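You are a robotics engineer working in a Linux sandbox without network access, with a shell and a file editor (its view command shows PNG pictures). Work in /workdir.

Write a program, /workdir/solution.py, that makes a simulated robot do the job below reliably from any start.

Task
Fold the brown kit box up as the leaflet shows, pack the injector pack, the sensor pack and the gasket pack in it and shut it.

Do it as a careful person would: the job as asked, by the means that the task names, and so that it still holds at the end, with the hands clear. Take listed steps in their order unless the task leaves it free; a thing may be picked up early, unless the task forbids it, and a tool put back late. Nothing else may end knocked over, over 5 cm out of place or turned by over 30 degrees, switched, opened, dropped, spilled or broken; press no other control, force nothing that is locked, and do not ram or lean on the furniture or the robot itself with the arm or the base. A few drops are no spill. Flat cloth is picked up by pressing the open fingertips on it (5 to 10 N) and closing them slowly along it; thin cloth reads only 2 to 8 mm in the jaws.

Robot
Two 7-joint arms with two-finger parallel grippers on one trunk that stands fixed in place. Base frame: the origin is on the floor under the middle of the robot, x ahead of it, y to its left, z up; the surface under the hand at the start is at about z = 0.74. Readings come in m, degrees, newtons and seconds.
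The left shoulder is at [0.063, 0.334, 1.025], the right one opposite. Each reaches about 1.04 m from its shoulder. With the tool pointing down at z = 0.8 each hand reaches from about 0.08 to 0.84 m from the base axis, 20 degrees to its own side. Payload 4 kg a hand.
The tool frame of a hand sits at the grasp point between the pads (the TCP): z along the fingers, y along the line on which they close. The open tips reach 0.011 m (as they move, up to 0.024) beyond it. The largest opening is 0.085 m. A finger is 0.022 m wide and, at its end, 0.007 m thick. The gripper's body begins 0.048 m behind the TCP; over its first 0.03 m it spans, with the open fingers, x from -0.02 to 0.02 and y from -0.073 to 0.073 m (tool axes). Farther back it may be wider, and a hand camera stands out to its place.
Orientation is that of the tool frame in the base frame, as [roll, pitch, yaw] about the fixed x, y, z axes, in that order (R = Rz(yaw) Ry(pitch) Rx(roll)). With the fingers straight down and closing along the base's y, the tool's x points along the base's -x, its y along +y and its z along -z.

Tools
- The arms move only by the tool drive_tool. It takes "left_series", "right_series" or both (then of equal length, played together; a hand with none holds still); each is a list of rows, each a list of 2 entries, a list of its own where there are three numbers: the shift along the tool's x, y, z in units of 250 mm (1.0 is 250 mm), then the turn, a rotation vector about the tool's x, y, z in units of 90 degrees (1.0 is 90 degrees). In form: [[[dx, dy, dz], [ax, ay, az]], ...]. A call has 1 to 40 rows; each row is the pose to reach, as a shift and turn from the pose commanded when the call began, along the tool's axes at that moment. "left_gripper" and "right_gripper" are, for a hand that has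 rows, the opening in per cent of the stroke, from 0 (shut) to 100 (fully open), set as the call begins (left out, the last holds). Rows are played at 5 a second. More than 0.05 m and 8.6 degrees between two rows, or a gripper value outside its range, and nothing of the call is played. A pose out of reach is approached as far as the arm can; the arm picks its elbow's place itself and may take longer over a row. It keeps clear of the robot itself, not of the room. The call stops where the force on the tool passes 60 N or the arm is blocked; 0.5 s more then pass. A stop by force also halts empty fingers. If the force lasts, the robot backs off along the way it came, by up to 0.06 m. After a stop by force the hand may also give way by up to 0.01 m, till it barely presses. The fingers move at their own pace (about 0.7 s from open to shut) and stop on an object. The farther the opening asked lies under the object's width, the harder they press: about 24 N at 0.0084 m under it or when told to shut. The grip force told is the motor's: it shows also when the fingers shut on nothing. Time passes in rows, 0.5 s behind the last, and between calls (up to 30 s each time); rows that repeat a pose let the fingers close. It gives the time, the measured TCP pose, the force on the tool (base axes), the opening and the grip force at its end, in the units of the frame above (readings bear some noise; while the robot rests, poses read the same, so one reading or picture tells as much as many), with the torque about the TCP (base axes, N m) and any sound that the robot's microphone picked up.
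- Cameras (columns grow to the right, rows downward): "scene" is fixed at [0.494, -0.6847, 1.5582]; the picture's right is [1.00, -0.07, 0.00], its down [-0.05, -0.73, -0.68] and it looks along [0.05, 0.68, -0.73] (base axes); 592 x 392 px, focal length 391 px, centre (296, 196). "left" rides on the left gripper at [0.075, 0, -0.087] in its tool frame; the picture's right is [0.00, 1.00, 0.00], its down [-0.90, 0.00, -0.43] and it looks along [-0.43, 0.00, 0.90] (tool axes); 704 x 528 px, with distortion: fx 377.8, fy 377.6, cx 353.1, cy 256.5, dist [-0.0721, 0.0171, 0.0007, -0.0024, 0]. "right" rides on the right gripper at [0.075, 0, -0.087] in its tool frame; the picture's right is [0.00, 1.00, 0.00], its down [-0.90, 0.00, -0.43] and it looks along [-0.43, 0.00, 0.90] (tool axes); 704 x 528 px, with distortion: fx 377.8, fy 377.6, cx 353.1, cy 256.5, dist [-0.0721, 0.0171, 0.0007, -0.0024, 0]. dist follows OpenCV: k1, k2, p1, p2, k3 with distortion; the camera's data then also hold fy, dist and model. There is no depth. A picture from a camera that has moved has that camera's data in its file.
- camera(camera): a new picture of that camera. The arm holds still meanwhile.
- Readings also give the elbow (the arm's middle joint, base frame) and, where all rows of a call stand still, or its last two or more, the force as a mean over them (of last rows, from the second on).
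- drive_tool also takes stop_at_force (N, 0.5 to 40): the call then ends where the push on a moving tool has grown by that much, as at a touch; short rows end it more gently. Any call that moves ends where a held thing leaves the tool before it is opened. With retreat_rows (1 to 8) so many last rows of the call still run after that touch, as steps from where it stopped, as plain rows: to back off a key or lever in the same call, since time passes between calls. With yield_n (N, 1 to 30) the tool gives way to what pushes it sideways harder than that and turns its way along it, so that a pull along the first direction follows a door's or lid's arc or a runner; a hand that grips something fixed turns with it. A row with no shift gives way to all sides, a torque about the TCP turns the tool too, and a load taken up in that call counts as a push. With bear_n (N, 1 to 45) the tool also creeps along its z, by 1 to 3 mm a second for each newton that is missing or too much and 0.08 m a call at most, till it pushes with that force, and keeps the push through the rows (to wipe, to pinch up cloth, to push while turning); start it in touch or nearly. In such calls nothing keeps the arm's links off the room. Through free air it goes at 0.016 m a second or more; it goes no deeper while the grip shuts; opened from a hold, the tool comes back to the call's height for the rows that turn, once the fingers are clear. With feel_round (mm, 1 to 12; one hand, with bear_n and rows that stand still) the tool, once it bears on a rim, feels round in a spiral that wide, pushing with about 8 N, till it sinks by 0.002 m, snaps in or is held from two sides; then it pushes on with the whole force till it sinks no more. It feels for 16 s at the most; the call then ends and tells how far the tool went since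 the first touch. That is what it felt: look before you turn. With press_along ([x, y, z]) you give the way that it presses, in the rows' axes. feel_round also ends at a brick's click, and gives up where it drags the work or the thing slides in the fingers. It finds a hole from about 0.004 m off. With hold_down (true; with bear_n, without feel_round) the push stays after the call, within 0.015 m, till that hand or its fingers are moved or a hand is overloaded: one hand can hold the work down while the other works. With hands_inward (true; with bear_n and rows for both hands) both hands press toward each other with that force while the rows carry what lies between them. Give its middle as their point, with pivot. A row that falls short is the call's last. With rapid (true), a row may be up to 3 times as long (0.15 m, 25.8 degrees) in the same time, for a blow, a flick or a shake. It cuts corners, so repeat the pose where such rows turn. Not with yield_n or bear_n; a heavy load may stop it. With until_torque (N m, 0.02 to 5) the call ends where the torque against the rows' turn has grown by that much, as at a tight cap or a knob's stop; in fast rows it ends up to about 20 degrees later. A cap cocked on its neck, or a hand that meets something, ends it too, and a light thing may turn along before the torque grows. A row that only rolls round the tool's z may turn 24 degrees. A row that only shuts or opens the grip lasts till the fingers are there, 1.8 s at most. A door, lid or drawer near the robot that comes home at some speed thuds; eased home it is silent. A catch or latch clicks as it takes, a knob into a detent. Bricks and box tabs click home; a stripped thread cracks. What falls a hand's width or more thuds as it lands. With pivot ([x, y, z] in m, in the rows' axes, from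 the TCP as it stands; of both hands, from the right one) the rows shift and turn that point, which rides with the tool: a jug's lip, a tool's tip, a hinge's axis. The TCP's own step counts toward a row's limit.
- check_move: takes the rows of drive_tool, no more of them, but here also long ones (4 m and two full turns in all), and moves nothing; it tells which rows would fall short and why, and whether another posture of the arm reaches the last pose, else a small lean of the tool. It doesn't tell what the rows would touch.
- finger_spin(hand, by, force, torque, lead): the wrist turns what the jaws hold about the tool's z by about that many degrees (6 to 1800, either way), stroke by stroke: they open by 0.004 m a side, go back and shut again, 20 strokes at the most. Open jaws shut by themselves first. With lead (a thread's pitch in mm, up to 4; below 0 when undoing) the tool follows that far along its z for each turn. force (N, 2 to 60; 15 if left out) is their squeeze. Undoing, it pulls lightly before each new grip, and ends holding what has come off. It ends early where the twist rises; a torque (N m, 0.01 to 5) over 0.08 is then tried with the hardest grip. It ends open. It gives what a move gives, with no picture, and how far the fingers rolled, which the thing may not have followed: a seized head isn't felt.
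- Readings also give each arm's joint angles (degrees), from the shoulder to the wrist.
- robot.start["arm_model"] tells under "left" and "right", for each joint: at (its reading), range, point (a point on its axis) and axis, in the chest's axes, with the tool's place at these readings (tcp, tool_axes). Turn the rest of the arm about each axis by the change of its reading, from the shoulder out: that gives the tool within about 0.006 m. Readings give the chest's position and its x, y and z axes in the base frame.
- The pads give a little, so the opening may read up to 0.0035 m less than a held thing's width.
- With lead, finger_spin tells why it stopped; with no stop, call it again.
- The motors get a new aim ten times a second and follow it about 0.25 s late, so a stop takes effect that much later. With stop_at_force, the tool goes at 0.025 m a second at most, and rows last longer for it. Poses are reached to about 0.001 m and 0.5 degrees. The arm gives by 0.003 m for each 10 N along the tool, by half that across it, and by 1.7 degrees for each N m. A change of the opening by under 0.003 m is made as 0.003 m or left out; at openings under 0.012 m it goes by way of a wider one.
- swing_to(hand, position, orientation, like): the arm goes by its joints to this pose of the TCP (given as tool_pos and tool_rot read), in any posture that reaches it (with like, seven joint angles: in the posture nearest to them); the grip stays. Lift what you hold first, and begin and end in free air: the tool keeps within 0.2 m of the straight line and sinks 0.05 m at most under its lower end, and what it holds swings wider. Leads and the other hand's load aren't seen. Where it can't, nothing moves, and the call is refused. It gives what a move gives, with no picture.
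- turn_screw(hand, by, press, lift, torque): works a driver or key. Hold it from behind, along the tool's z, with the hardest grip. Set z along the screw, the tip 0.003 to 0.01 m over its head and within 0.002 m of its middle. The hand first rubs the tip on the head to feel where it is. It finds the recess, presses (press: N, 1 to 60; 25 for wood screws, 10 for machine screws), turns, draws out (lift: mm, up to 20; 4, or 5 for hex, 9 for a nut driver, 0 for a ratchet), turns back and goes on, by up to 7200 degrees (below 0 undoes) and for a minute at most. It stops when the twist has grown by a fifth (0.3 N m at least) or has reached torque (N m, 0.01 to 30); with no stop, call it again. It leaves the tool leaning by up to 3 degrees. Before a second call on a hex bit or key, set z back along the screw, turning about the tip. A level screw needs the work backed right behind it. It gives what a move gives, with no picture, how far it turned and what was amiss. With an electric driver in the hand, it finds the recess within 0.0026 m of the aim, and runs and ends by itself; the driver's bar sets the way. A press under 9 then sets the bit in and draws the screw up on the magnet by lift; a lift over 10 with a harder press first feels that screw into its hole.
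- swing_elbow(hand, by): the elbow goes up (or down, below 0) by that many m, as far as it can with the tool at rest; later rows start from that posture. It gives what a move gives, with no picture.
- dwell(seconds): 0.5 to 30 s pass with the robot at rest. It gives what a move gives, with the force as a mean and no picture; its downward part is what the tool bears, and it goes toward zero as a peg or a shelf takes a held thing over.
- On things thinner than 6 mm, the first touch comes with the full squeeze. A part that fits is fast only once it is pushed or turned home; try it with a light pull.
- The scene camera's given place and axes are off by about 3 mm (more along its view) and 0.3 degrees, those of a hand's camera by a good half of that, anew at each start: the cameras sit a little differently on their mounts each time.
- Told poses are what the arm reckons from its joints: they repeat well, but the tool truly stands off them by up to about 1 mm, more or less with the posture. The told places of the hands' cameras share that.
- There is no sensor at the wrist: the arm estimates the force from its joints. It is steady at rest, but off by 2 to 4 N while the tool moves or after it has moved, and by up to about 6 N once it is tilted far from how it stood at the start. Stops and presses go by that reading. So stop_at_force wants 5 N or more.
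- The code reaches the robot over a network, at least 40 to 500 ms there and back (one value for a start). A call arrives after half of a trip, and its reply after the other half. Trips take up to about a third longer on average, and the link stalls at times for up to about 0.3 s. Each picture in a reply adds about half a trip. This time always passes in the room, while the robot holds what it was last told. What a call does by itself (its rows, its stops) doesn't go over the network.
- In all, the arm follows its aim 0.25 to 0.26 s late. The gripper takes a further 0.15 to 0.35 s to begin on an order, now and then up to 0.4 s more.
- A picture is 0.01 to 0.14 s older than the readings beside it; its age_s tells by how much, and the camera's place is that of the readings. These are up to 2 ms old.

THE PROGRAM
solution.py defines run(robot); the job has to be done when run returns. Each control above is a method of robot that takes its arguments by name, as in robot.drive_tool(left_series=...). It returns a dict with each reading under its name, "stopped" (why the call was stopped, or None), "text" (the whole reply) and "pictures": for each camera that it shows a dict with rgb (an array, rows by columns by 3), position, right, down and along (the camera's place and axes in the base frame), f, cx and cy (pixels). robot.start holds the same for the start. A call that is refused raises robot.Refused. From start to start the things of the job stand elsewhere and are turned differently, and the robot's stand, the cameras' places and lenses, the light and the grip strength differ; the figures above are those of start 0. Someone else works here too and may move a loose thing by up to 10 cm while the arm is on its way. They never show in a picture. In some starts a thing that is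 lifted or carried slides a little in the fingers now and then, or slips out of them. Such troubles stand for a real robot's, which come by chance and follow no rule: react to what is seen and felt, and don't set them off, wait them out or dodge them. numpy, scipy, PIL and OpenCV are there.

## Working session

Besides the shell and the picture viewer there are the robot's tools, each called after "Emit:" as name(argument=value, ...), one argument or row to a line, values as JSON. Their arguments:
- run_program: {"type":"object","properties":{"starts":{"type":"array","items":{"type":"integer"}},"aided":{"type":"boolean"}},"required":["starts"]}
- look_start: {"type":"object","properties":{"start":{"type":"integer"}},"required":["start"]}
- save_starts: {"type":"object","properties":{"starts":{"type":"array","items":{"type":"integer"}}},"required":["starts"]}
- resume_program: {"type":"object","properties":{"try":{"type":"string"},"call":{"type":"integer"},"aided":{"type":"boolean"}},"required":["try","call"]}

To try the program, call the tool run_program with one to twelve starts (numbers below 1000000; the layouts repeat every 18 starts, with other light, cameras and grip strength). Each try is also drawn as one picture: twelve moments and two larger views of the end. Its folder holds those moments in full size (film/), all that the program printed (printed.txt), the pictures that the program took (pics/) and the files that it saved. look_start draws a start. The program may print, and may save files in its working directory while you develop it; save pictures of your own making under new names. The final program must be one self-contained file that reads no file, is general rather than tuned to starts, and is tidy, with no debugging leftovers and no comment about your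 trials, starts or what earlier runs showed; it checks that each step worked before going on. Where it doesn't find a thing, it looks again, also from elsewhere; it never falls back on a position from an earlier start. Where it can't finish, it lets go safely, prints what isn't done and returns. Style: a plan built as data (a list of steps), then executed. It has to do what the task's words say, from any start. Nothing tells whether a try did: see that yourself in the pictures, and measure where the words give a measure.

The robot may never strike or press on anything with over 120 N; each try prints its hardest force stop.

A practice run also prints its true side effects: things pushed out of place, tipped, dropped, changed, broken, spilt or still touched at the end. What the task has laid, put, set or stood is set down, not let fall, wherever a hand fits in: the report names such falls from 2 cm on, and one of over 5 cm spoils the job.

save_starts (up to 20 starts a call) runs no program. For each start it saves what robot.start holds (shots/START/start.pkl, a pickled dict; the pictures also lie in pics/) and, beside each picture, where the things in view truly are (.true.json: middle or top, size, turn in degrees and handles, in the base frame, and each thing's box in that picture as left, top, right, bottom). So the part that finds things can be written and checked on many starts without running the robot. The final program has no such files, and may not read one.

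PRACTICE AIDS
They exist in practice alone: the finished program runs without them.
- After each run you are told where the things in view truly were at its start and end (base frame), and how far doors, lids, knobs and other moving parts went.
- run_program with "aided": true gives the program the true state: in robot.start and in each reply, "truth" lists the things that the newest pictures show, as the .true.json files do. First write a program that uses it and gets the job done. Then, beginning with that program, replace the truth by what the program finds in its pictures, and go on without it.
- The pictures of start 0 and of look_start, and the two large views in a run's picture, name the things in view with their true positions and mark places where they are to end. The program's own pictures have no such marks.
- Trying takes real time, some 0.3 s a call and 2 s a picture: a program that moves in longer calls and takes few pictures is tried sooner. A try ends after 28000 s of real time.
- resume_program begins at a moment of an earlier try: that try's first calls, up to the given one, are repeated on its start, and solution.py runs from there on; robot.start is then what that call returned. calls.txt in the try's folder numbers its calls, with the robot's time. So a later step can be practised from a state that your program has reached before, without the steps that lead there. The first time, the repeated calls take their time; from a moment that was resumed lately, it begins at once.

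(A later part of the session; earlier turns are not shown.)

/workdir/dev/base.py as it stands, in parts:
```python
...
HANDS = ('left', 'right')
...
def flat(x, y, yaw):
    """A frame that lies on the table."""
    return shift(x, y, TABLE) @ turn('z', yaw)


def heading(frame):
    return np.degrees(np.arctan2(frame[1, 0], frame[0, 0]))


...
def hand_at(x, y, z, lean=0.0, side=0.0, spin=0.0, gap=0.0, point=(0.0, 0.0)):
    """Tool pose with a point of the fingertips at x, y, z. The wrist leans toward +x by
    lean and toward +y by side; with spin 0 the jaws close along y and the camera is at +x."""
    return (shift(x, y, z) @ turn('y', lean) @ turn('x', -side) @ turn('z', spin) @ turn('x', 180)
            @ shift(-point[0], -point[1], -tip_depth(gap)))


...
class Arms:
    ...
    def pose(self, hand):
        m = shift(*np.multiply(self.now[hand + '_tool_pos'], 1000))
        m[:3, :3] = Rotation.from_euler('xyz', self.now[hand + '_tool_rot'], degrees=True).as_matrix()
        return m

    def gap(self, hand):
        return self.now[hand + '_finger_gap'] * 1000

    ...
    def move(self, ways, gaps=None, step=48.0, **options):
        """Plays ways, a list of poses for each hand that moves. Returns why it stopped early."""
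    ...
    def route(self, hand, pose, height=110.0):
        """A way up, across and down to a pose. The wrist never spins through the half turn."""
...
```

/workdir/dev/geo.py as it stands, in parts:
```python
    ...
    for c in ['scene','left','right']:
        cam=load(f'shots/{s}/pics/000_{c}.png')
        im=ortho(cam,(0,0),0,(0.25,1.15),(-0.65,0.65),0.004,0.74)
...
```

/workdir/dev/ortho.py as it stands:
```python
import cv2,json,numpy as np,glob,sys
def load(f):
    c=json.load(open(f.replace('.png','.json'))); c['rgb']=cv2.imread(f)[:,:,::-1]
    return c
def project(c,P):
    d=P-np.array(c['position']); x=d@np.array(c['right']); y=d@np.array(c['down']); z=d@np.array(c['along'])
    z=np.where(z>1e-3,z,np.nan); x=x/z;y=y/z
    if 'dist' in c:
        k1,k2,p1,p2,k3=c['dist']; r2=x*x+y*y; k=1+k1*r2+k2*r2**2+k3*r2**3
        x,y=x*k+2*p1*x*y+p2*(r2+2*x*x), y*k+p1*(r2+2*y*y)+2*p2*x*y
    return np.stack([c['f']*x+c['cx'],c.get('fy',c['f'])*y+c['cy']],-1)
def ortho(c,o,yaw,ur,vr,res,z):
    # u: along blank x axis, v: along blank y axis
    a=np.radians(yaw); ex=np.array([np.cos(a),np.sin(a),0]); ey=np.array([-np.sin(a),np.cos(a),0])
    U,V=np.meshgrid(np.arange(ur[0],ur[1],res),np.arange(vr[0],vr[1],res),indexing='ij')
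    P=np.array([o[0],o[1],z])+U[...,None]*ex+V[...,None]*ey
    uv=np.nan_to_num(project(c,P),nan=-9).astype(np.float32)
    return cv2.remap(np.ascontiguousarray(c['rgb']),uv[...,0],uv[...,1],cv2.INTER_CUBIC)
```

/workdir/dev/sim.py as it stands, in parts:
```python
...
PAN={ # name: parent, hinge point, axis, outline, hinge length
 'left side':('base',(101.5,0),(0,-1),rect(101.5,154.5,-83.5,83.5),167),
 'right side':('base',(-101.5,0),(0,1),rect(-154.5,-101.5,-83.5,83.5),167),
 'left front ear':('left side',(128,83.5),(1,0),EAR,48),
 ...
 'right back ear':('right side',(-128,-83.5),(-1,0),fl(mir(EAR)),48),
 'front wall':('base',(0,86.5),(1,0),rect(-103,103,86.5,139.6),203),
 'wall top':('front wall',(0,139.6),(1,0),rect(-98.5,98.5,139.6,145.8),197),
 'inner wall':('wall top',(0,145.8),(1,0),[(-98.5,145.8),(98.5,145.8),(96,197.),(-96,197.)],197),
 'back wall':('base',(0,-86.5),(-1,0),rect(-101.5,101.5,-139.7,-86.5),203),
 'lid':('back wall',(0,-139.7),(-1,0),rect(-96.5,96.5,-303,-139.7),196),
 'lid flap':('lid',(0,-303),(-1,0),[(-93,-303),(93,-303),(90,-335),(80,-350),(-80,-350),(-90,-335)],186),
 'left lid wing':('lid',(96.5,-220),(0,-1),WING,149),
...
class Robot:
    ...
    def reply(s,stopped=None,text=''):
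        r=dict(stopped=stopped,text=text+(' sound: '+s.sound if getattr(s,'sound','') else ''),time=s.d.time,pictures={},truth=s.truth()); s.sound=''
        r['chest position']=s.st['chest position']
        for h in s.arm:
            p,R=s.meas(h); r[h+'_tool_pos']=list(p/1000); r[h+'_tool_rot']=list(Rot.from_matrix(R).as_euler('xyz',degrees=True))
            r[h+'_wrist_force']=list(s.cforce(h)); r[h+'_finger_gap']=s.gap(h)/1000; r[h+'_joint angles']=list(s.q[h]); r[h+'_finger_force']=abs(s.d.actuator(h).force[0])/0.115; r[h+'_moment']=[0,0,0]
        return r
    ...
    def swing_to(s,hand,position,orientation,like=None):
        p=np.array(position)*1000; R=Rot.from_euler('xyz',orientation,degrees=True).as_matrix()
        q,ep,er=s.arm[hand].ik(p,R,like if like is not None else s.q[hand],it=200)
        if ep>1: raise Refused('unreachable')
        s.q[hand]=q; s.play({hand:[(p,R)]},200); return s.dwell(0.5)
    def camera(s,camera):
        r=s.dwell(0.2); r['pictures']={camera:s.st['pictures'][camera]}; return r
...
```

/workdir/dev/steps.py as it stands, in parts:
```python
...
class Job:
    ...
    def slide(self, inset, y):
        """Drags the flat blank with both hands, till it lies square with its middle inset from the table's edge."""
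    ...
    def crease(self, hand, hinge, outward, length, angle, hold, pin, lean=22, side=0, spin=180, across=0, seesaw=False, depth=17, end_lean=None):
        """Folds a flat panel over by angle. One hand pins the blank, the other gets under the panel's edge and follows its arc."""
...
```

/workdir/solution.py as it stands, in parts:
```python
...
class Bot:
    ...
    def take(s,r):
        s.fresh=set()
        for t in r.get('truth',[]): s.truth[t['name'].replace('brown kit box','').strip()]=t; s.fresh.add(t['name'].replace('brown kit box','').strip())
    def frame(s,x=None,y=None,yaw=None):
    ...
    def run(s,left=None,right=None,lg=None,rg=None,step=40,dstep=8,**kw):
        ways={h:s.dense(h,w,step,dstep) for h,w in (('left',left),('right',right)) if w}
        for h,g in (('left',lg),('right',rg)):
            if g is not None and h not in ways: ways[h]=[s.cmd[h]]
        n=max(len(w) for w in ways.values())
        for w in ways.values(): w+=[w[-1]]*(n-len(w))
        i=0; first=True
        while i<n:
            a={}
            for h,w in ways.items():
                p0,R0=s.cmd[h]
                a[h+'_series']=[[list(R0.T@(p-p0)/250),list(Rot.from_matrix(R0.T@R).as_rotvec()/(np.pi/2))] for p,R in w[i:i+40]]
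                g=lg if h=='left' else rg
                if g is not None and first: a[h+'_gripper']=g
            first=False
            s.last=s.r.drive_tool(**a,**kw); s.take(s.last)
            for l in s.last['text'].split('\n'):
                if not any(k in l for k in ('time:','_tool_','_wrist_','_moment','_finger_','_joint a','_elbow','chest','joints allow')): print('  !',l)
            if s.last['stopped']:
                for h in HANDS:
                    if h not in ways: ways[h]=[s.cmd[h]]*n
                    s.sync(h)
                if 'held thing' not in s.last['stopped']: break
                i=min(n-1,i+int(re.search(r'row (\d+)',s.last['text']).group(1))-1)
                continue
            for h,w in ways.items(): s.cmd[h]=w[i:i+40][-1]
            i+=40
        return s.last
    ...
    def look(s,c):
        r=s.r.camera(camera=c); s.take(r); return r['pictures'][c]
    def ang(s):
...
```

View /tmp/f.png

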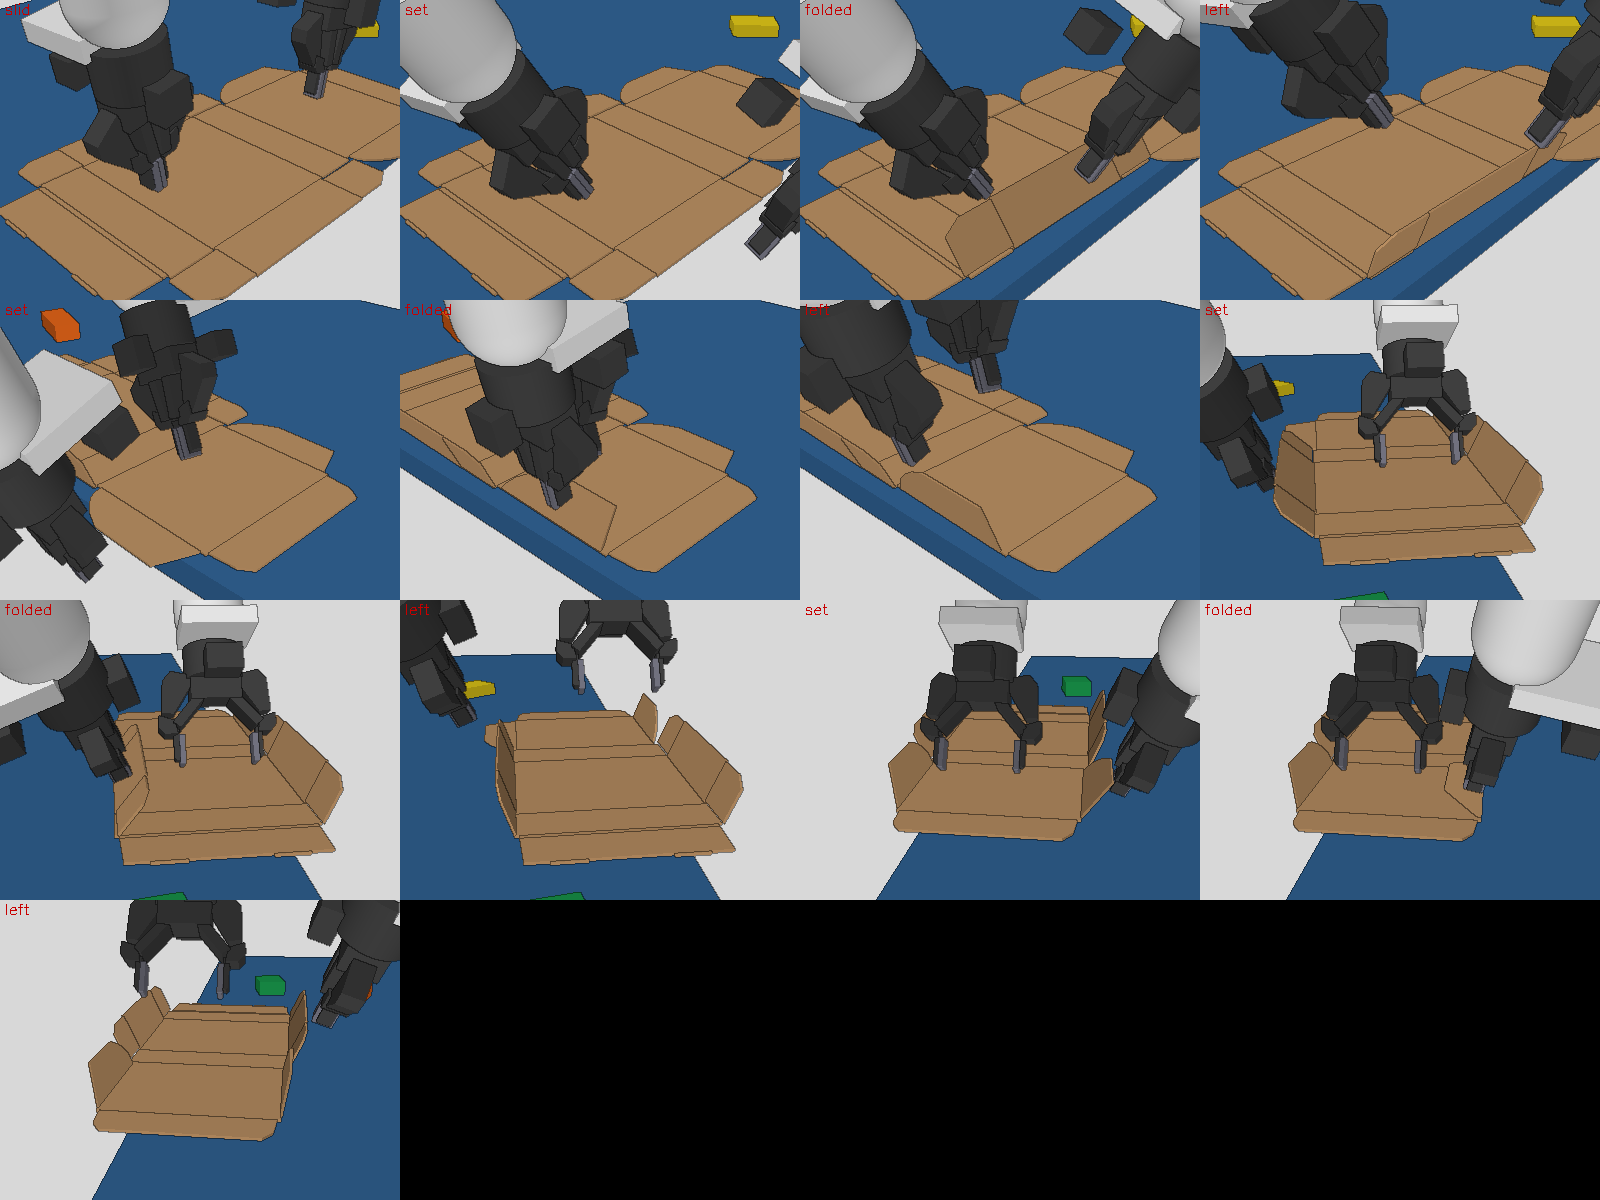

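```bash
cd /workdir; python3 - <<'E'
import sys; sys.path.insert(0,'dev')
from ortho import *
rows=[]
for s in (0,3,6,7,10,13):
    r=[]
    for c in ('left','right','scene'):
        cam=load(f'shots/{s}/pics/000_{c}.png')
        y={'left':0.36,'right':-0.3,'scene':-0.35}[c] if s!=6 else {'left':0.36,'right':0.1,'scene':-0.35}[c]
        e={0:.40,3:.40,6:.305,7:.455,10:.39,13:.355}[s]
        im=ortho(cam,(0,0),0,(e-0.035,e+0.035),(y-0.1,y+0.1),0.0005,0.74)
        im=im.copy(); cv2.putText(im,f'{s} {c} cam x {cam["position"][0]:.3f} mid {e}',(5,132),0,0.45,(255,255,0),1)
        for k in range(0,140,20): cv2.line(im,(0,k+10),(10,k+10),(255,0,0),1)
        r.append(im[:140,:400])
    rows.append(np.hstack(r))
cv2.imwrite('/tmp/a.png',np.vstack(rows)[:,:,::-1])
E
```

```text
(no output)
```

View /tmp/a.png

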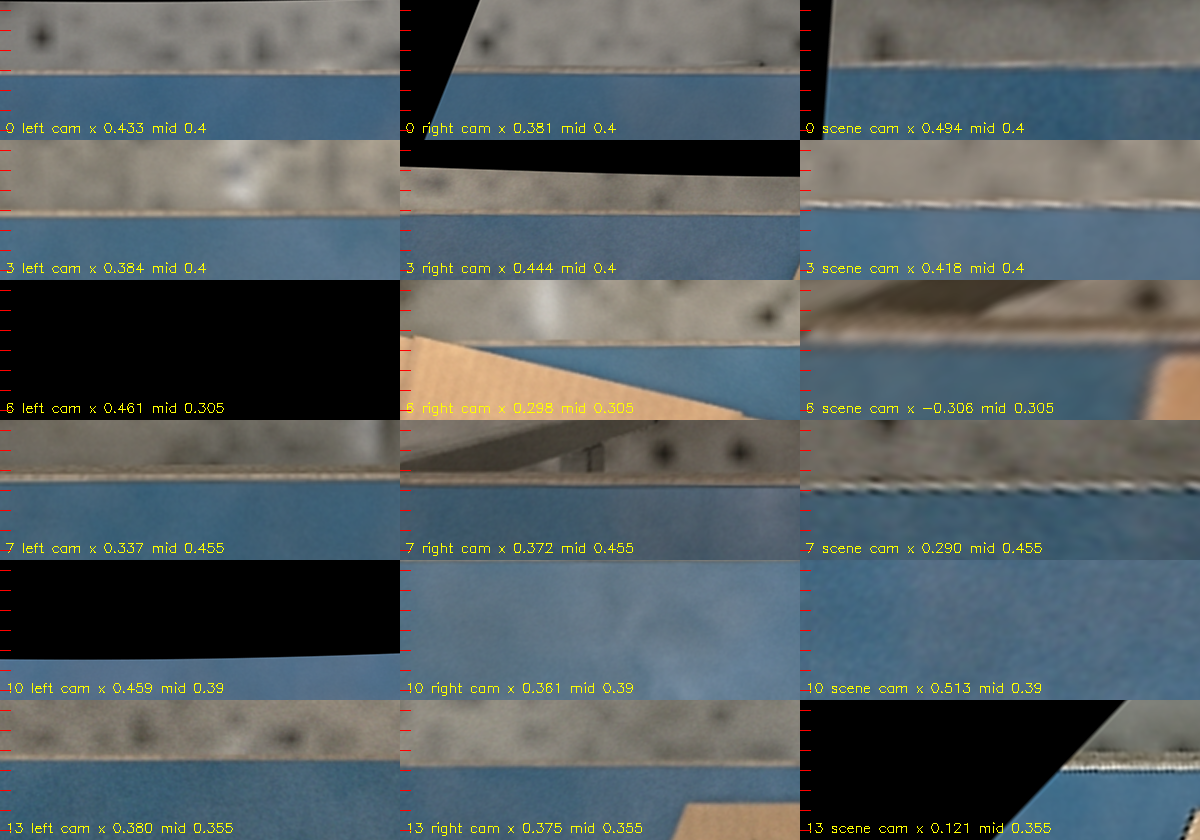

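```bash
cd /workdir; python3 - <<'E'
import sys; sys.path.insert(0,'dev')
from ortho import *
for s in range(18):
    o=[]
    for c in ('left','right','scene'):
        cam=load(f'shots/{s}/pics/000_{c}.png')
        im=ortho(cam,(0,0),0,(0.25,0.55),(-0.5,0.5),0.001,0.74).astype(float)
        v=im.sum(2)>60
        bl=(im[...,2]-im[...,0])/(im.sum(2)+1)>0.07
        xs=[]
        for j in range(0,1000,5):
            k=np.nonzero(np.convolve(bl[:,j],np.ones(10),'valid')==10)[0]
            if len(k) and k[0]>6 and v[k[0]-6:k[0],j].all(): xs.append(250+k[0]-0.5)
        if len(xs)>20:
            h=np.array([(np.abs(np.array(xs)-x)<2.1).sum() for x in xs]); m=np.array(xs)[np.abs(np.array(xs)-xs[h.argmax()])<2.1]
            o.append(f'{c} {m.mean():.1f} ({len(m)})')
    print(s,o)
E
cat > dev/real.py <<'E'


import pickle
np.set_printoptions(precision=1,suppress=True,linewidth=200)
short=lambda k:''.join(w[0] for w in k.split()).upper()
PIV={'lid flap':(0,-303),'lid':(0,-139.7),'back wall':(0,-86.5),'front wall':(0,86.5)}
class J(Job):
    def __init__(s,r,edge=None):
        super().__init__(r); s.r=r; s.edge=edge; s.T={}; s.take(r.start); s.arms.note=s.note; s.n=0; s.shots=[]
        s.box=s.true_box()
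    def take(s,r):
        s.vis={t['name'].replace('brown kit box','').strip():t for t in r.get('truth',[])}; s.T.update(s.vis)
    def note(s):
        r=s.arms.now; s.take(r)
        for l in r['text'].split('\n'):
            if l.strip() and not any(k in l for k in ('time:','_tool_','_wrist_','_moment','_finger_','_joint a','_elbow','chest','joints allow')): print('  !',l[:230])
    def true_box(s):
        t=s.T['']; c=np.array(t['centre'])*1000; yaw=(t['yaw']%360)-180
        if 'left side' in s.vis and 'right side' in s.vis:
            d=np.subtract(s.vis['left side']['pivot'],s.vis['right side']['pivot']); y2=np.degrees(np.arctan2(d[1],d[0]))
            yaw=np.clip(y2,yaw-.5,yaw+.5)
        return flat(c[0],c[1],yaw)
    def cam(s,h):
        r=s.r.camera(camera=h); s.take(r); p=r['pictures'][h]
        ok,buf=cv2.imencode('.png',p['rgb'][:,:,::-1])
        s.shots.append(dict(p,rgb=buf,truth=r.get('truth'),hand=h,gap=s.arms.gap(h) if h in HANDS else 0)); pickle.dump(s.shots,open('shots.pkl','wb'))
    def look(s,hs=HANDS):
        P={'left':s.box@hand_at(20,90,270),'right':s.box@hand_at(20,-170,270)}
        s.arms.move({h:s.arms.route(h,P[h]) for h in HANDS},gaps={h:85 for h in HANDS})
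        V={}
        for h in hs: s.cam(h); V.update(s.vis)
        s.vis=V; s.mark('look'); s.box=s.true_box()
    def mark(s,tag):
        s.take(s.arms.now) if tag!='look' else 0
        n=s.arms.now; b=s.true_box(); B=s.box[:3,:3].T
        print(f'{tag:6s} t={n["time"]:.0f}',' '.join(f'{short(k)}={t["now"]:.0f}' for k,t in sorted(s.vis.items()) if abs(t.get('now',0))>1),'box',(np.linalg.inv(s.box)@b)[:2,3],f'{heading(b)-heading(s.box):.1f} tilt {s.T[""]["tilt"]}',*[f'{h[0]}{np.round(B@n[h+"_wrist_force"]).astype(int)}' for h in HANDS if tag not in('look','left')])
    def home(s):
        for h,y in(('left',330),('right',-250)):
            p=hand_at(520,y,1000)
            s.arms.now=s.r.swing_to(hand=h,position=list(p[:3,3]/1000),orientation=list(Rotation.from_matrix(p[:3,:3]).as_euler('xyz',degrees=True)),like=[0,30,0,85,0,70,0])
            s.arms.aim[h]=s.arms.pose(h); print(h,s.arms.now[h+'_joint angles'],s.arms.now['time'])
E
cat dev/base.py dev/steps.py dev/real.py - > solution.py <<'E'
def run(robot):
    j=J(robot,352); j.home(); j.look()
    j.slide(120,120); j.look()
    j.crease('right',(-101.5,-30),180,53,138,5,(-20,45,10,30),side=20); j.look()
    j.crease('right',(-96.5,-225),180,45.8,165,2,(10,-175,10,30),side=0,end_lean=12); j.look()
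    j.slide(55,120); j.look()
    j.crease('left',(101.5,35),0,53,138,5,(0,-45),side=30,spin=0,seesaw=True); j.look()
    j.crease('right',(96.5,-245),0,45.8,165,2,(0,-180),side=-30,spin=0,seesaw=True,end_lean=12); j.look()
E
```

```text
0 ['left 402.5 (101)', 'right 402.7 (121)', 'scene 399.7 (130)']
1 ['right 354.4 (152)', 'scene 353.1 (171)']
2 ['left 354.9 (70)', 'scene 355.7 (85)']
3 ['left 403.8 (117)', 'right 402.7 (120)', 'scene 400.2 (174)']
4 ['right 301.0 (42)', 'scene 305.3 (155)']
5 ['right 352.0 (61)', 'scene 351.4 (23)']
6 ['right 303.9 (76)', 'scene 303.6 (126)']
7 ['left 451.1 (87)', 'right 453.3 (114)', 'scene 455.2 (151)']
8 ['left 404.5 (116)', 'right 402.0 (147)', 'scene 409.4 (182)']
9 ['left 402.1 (67)', 'right 400.1 (106)', 'scene 417.1 (105)']
10 ['right 355.5 (142)', 'scene 349.3 (124)']
11 ['left 352.8 (58)', 'right 354.5 (111)', 'scene 353.4 (130)']
12 ['left 401.5 (78)', 'right 399.3 (114)', 'scene 399.0 (118)']
13 ['left 350.5 (69)', 'right 353.5 (95)', 'scene 355.1 (77)']
14 ['scene 369.5 (86)']
15 ['left 451.1 (73)', 'right 453.2 (37)', 'scene 455.2 (49)']
16 ['left 402.4 (109)', 'right 402.5 (141)', 'scene 398.0 (159)']
17 ['scene 358.6 (194)']
```

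Emit:
run_program(
  starts=[10],
  aided=true,
)

```text
start 10: the program ran to its end; ended at 122 s after 49 calls; force stops 0; side effects: none; picture: runs/016_start10/film.png
truly, at the start (base frame, m): brown kit box middle [0.569, 0.06, 0.741], turned -177.0 degrees; injector pack middle [0.703, 0.377, 0.753], turned 29.0 degrees; brown kit box inside top [0.569, 0.058, 0.743], turned -177.0 degrees; sensor pack middle [0.554, 0.41, 0.753], turned -2.0 degrees; gasket pack middle [0.678, -0.412, 0.75], turned -141.0 degrees; brown kit box inner wall middle [0.56, 0.232, 0.741], turned to -0.0 degrees (shut 90.0, open 0.0); brown kit box wall top middle [0.562, 0.203, 0.741], turned to -0.0 degrees (shut 90.0, open 0.0); brown kit box front wall middle [0.563, 0.173, 0.741], turned to -0.0 degrees (shut 90.0, open 0.0); brown kit box right front ear middle [0.435, 0.166, 0.741], turned to -0.0 degrees (shut 90.0, open 0.0); brown kit box right lid wing middle [0.462, -0.17, 0.741], turned to 0.0 degrees (shut 90.0, open 0.0); brown kit box right back ear middle [0.446, -0.059, 0.741], turned to 0.0 degrees (shut 90.0, open 0.0); brown kit box left front ear middle [0.691, 0.179, 0.741], turned to -0.0 degrees (shut 90.0, open 0.0); brown kit box lid middle [0.58, -0.161, 0.741], turned to 0.0 degrees (shut 90.0, open 0.0); brown kit box back wall middle [0.574, -0.053, 0.741], turned to -0.0 degrees (shut 90.0, open 0.0); brown kit box lid flap middle [0.585, -0.264, 0.741], turned to 0.0 degrees (shut 90.0, open 0.0); brown kit box right side middle [0.441, 0.054, 0.741], turned to 0.0 degrees (shut 90.0, open 0.0)
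truly, at the end (base frame, m): brown kit box middle [0.418, 0.121, 0.742], turned -179.0 degrees; injector pack middle [0.703, 0.377, 0.753], turned 29.0 degrees; brown kit box inside top [0.418, 0.119, 0.743], turned -179.0 degrees; sensor pack middle [0.554, 0.41, 0.753], turned -2.0 degrees; gasket pack middle [0.678, -0.412, 0.75], turned -141.0 degrees; brown kit box left front ear middle [0.524, 0.234, 0.767], turned to 0.0 degrees (shut 90.0, open 0.0); brown kit box left back ear middle [0.527, 0.009, 0.767], turned to 0.0 degrees (shut 90.0, open 0.0); brown kit box left lid wing middle [0.517, -0.103, 0.762], turned to 89.6 degrees (shut 90.0, open 0.0); brown kit box front wall middle [0.416, 0.234, 0.742], turned to 0.1 degrees (shut 90.0, open 0.0); brown kit box left side middle [0.525, 0.122, 0.767], turned to 76.4 degrees (shut 90.0, open 0.0); brown kit box right front ear middle [0.306, 0.232, 0.766], turned to 0.0 degrees (shut 90.0, open 0.0); brown kit box wall top middle [0.416, 0.264, 0.742], turned to -0.0 degrees (shut 90.0, open 0.0); brown kit box lid middle [0.42, -0.101, 0.741], turned to 0.0 degrees (shut 90.0, open 0.0); brown kit box back wall middle [0.419, 0.007, 0.742], turned to -0.0 degrees (shut 90.0, open 0.0); brown kit box right lid wing middle [0.32, -0.105, 0.762], turned to 81.5 degrees (shut 90.0, open 0.0); brown kit box right back ear middle [0.308, 0.007, 0.766], turned to 0.0 degrees (shut 90.0, open 0.0)
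truly, parts that move: brown kit box inner wall turns from 90 (shut) to 0 (open) degrees: -0 at the start, -0 to -0 on the way, -0 at the end; brown kit box wall top turns from 90 (shut) to 0 (open) degrees: -0 at the start, -0 to -0 on the way, -0 at the end; brown kit box front wall turns from 90 (shut) to 0 (open) degrees: -0 at the start, -0 to 0.1 on the way, 0.1 at the end; brown kit box right front ear turns from 90 (shut) to 0 (open) degrees: -0 at the start, -0 to -0 on the way, 0 at the end; brown kit box right lid wing turns from 90 (shut) to 0 (open) degrees: 0 at the start, 0 to 146.4 on the way, 81.5 at the end; brown kit box right back ear turns from 90 (shut) to 0 (open) degrees: 0 at the start, 0 to 0 on the way, 0 at the end; brown kit box left front ear turns from 90 (shut) to 0 (open) degrees: -0 at the start, -0 to -0 on the way, 0 at the end; brown kit box lid turns from 90 (shut) to 0 (open) degrees: 0 at the start, 0 to 0.1 on the way, 0 at the end
left [-4.5, 22.0, -6.1, 83.3, 2.2, 74.7, -2.0] 8.7
right [9.9, 22.8, 0.2, 81.9, 0.0, 75.3, -9.9] 17.1
look   t=19  box [0. 0.] 0.0 tilt 0
look   t=29  box [12. -6.] 1.0 tilt 0
set    t=33  box [-0.  0.] -0.4 tilt 0 l[-5  5 27] r[ 2  2 -1]
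folded t=37 RS=131 box [ 2. -0.] 0.4 tilt 0 l[-4  4 26] r[-1  0  4]
left   t=46 RS=76 box [ 2. -0.] 0.1 tilt 0
look   t=49 RS=76 box [ 2. -0.] 0.0 tilt 0
set    t=54 RS=76 box [0. 0.] 0.4 tilt 0 l[-2  6 23] r[2 0 2]
folded t=59 RLW=146 RS=76 box [ 5.  -0.1] 1.5 tilt 0 l[ 4  4 19] r[0 0 9]
left   t=65 RLW=82 RS=76 box [1. 1.] 0.7 tilt 0
look   t=68 RLW=82 RS=76 box [1. 1.] 1.0 tilt 0
look   t=78 RLW=82 RS=76 box [11.  0.] 0.0 tilt 0
set    t=86 LS=39 RLW=82 RS=70 box [-2.  1.] 1.4 tilt 1 l[ 8  2 -2] r[-2 -2 21]
folded t=90 LS=131 RS=70 box [-3.  2.] 1.7 tilt 0 l[3 1 3] r[-2 -2 20]
  ! stopped in row 3 (right hand): the held thing left the tool; the commanded pose is now the measured one
left   t=98 LS=76 RLW=82 RS=70 box [-3.  1.] 1.7 tilt 0
look   t=101 LS=76 RLW=82 box [-3.  1.] 2.0 tilt 0
set    t=110 LLW=48 LS=76 RLW=82 RS=70 box [ 3.  -1.1] -1.2 tilt 0 l[-3  1 23] r[ 6 -2  2]
folded t=113 LLW=160 LS=76 RLW=82 RS=70 box [ 3.  -1.1] -1.2 tilt 0 l[-3  1 22] r[3 0 4]
  ! stopped in row 3 (left hand): the held thing left the tool; the commanded pose is now the measured one
left   t=118 LLW=90 LS=76 RLW=82 RS=70 box [ 3.  -0.1] -1.2 tilt 0
look   t=122 LLW=90 LS=76 RLW=82 box [ 3.  -0.1] -1.0 tilt 0
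```

View /workdir/runs/016_start10/film.png

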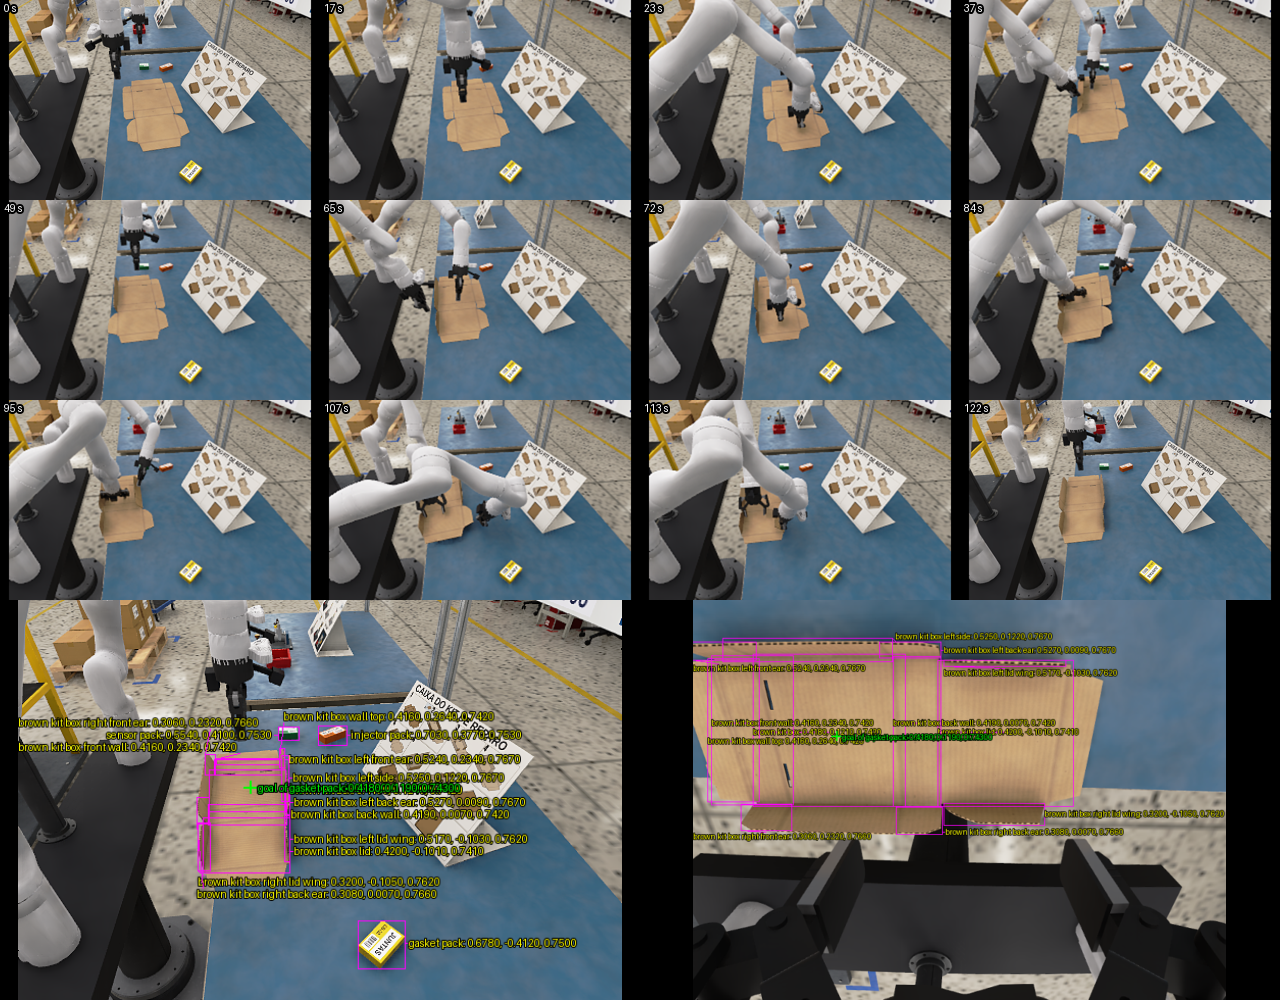

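```bash
cd /workdir; ls runs/016_start10 runs/016_start10/pics; cat runs/016_start10/calls.txt | cut -c1-100 | tail -50
```

```text
runs/016_start10:
calls.txt
film
film.png
pics
printed.txt
shots.pkl
solution.py

runs/016_start10/pics:
000_left.json
000_left.png
000_right.json
000_right.png
000_scene.json
000_scene.png
006_left.json
006_left.png
007_right.json
007_right.png
013_left.json
013_left.png
014_right.json
014_right.png
024_left.json
024_left.png
025_right.json
025_right.png
034_left.json
034_left.png
035_right.json
035_right.png
041_left.json
041_left.png
042_right.json
042_right.png
054_left.json
054_left.png
055_right.json
055_right.png
066_left.json
066_left.png
067_right.json
067_right.png
1 8.7 s swing_to
2 17.1 s swing_to
3 19.0 s drive_tool
4 19.1 s camera
5 19.3 s camera
6 22.5 s drive_tool
7 26.3 s drive_tool
8 28.6 s drive_tool
9 28.7 s camera
10 28.9 s camera
11 32.8 s drive_tool
12 37.2 s drive_tool
13 42.8 s dwell
14 44.6 s drive_tool
15 45.8 s drive_tool
16 49.3 s drive_tool
17 49.4 s camera
18 49.6 s camera
19 54.2 s drive_tool
20 59.2 s drive_tool
21 61.8 s dwell
22 63.8 s drive_tool
23 65.0 s drive_tool
24 68.5 s drive_tool
25 68.8 s camera
26 68.9 s camera
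27 72.2 s drive_tool
28 75.4 s drive_tool
29 77.6 s drive_tool
30 77.7 s camera
31 77.9 s camera
32 83.9 s drive_tool
33 86.5 s drive_tool
34 89.5 s drive_tool
35 95.1 s dwell
36 96.9 s drive_tool
37 97.8 s drive_tool
38 101.2 s drive_tool
39 101.3 s camera
40 101.5 s camera
41 107.1 s drive_tool
42 109.7 s drive_tool
43 113.1 s drive_tool
44 115.7 s dwell
45 117.5 s drive_tool
46 118.5 s drive_tool
47 121.9 s drive_tool
48 122.0 s camera
49 122.2 s camera
```

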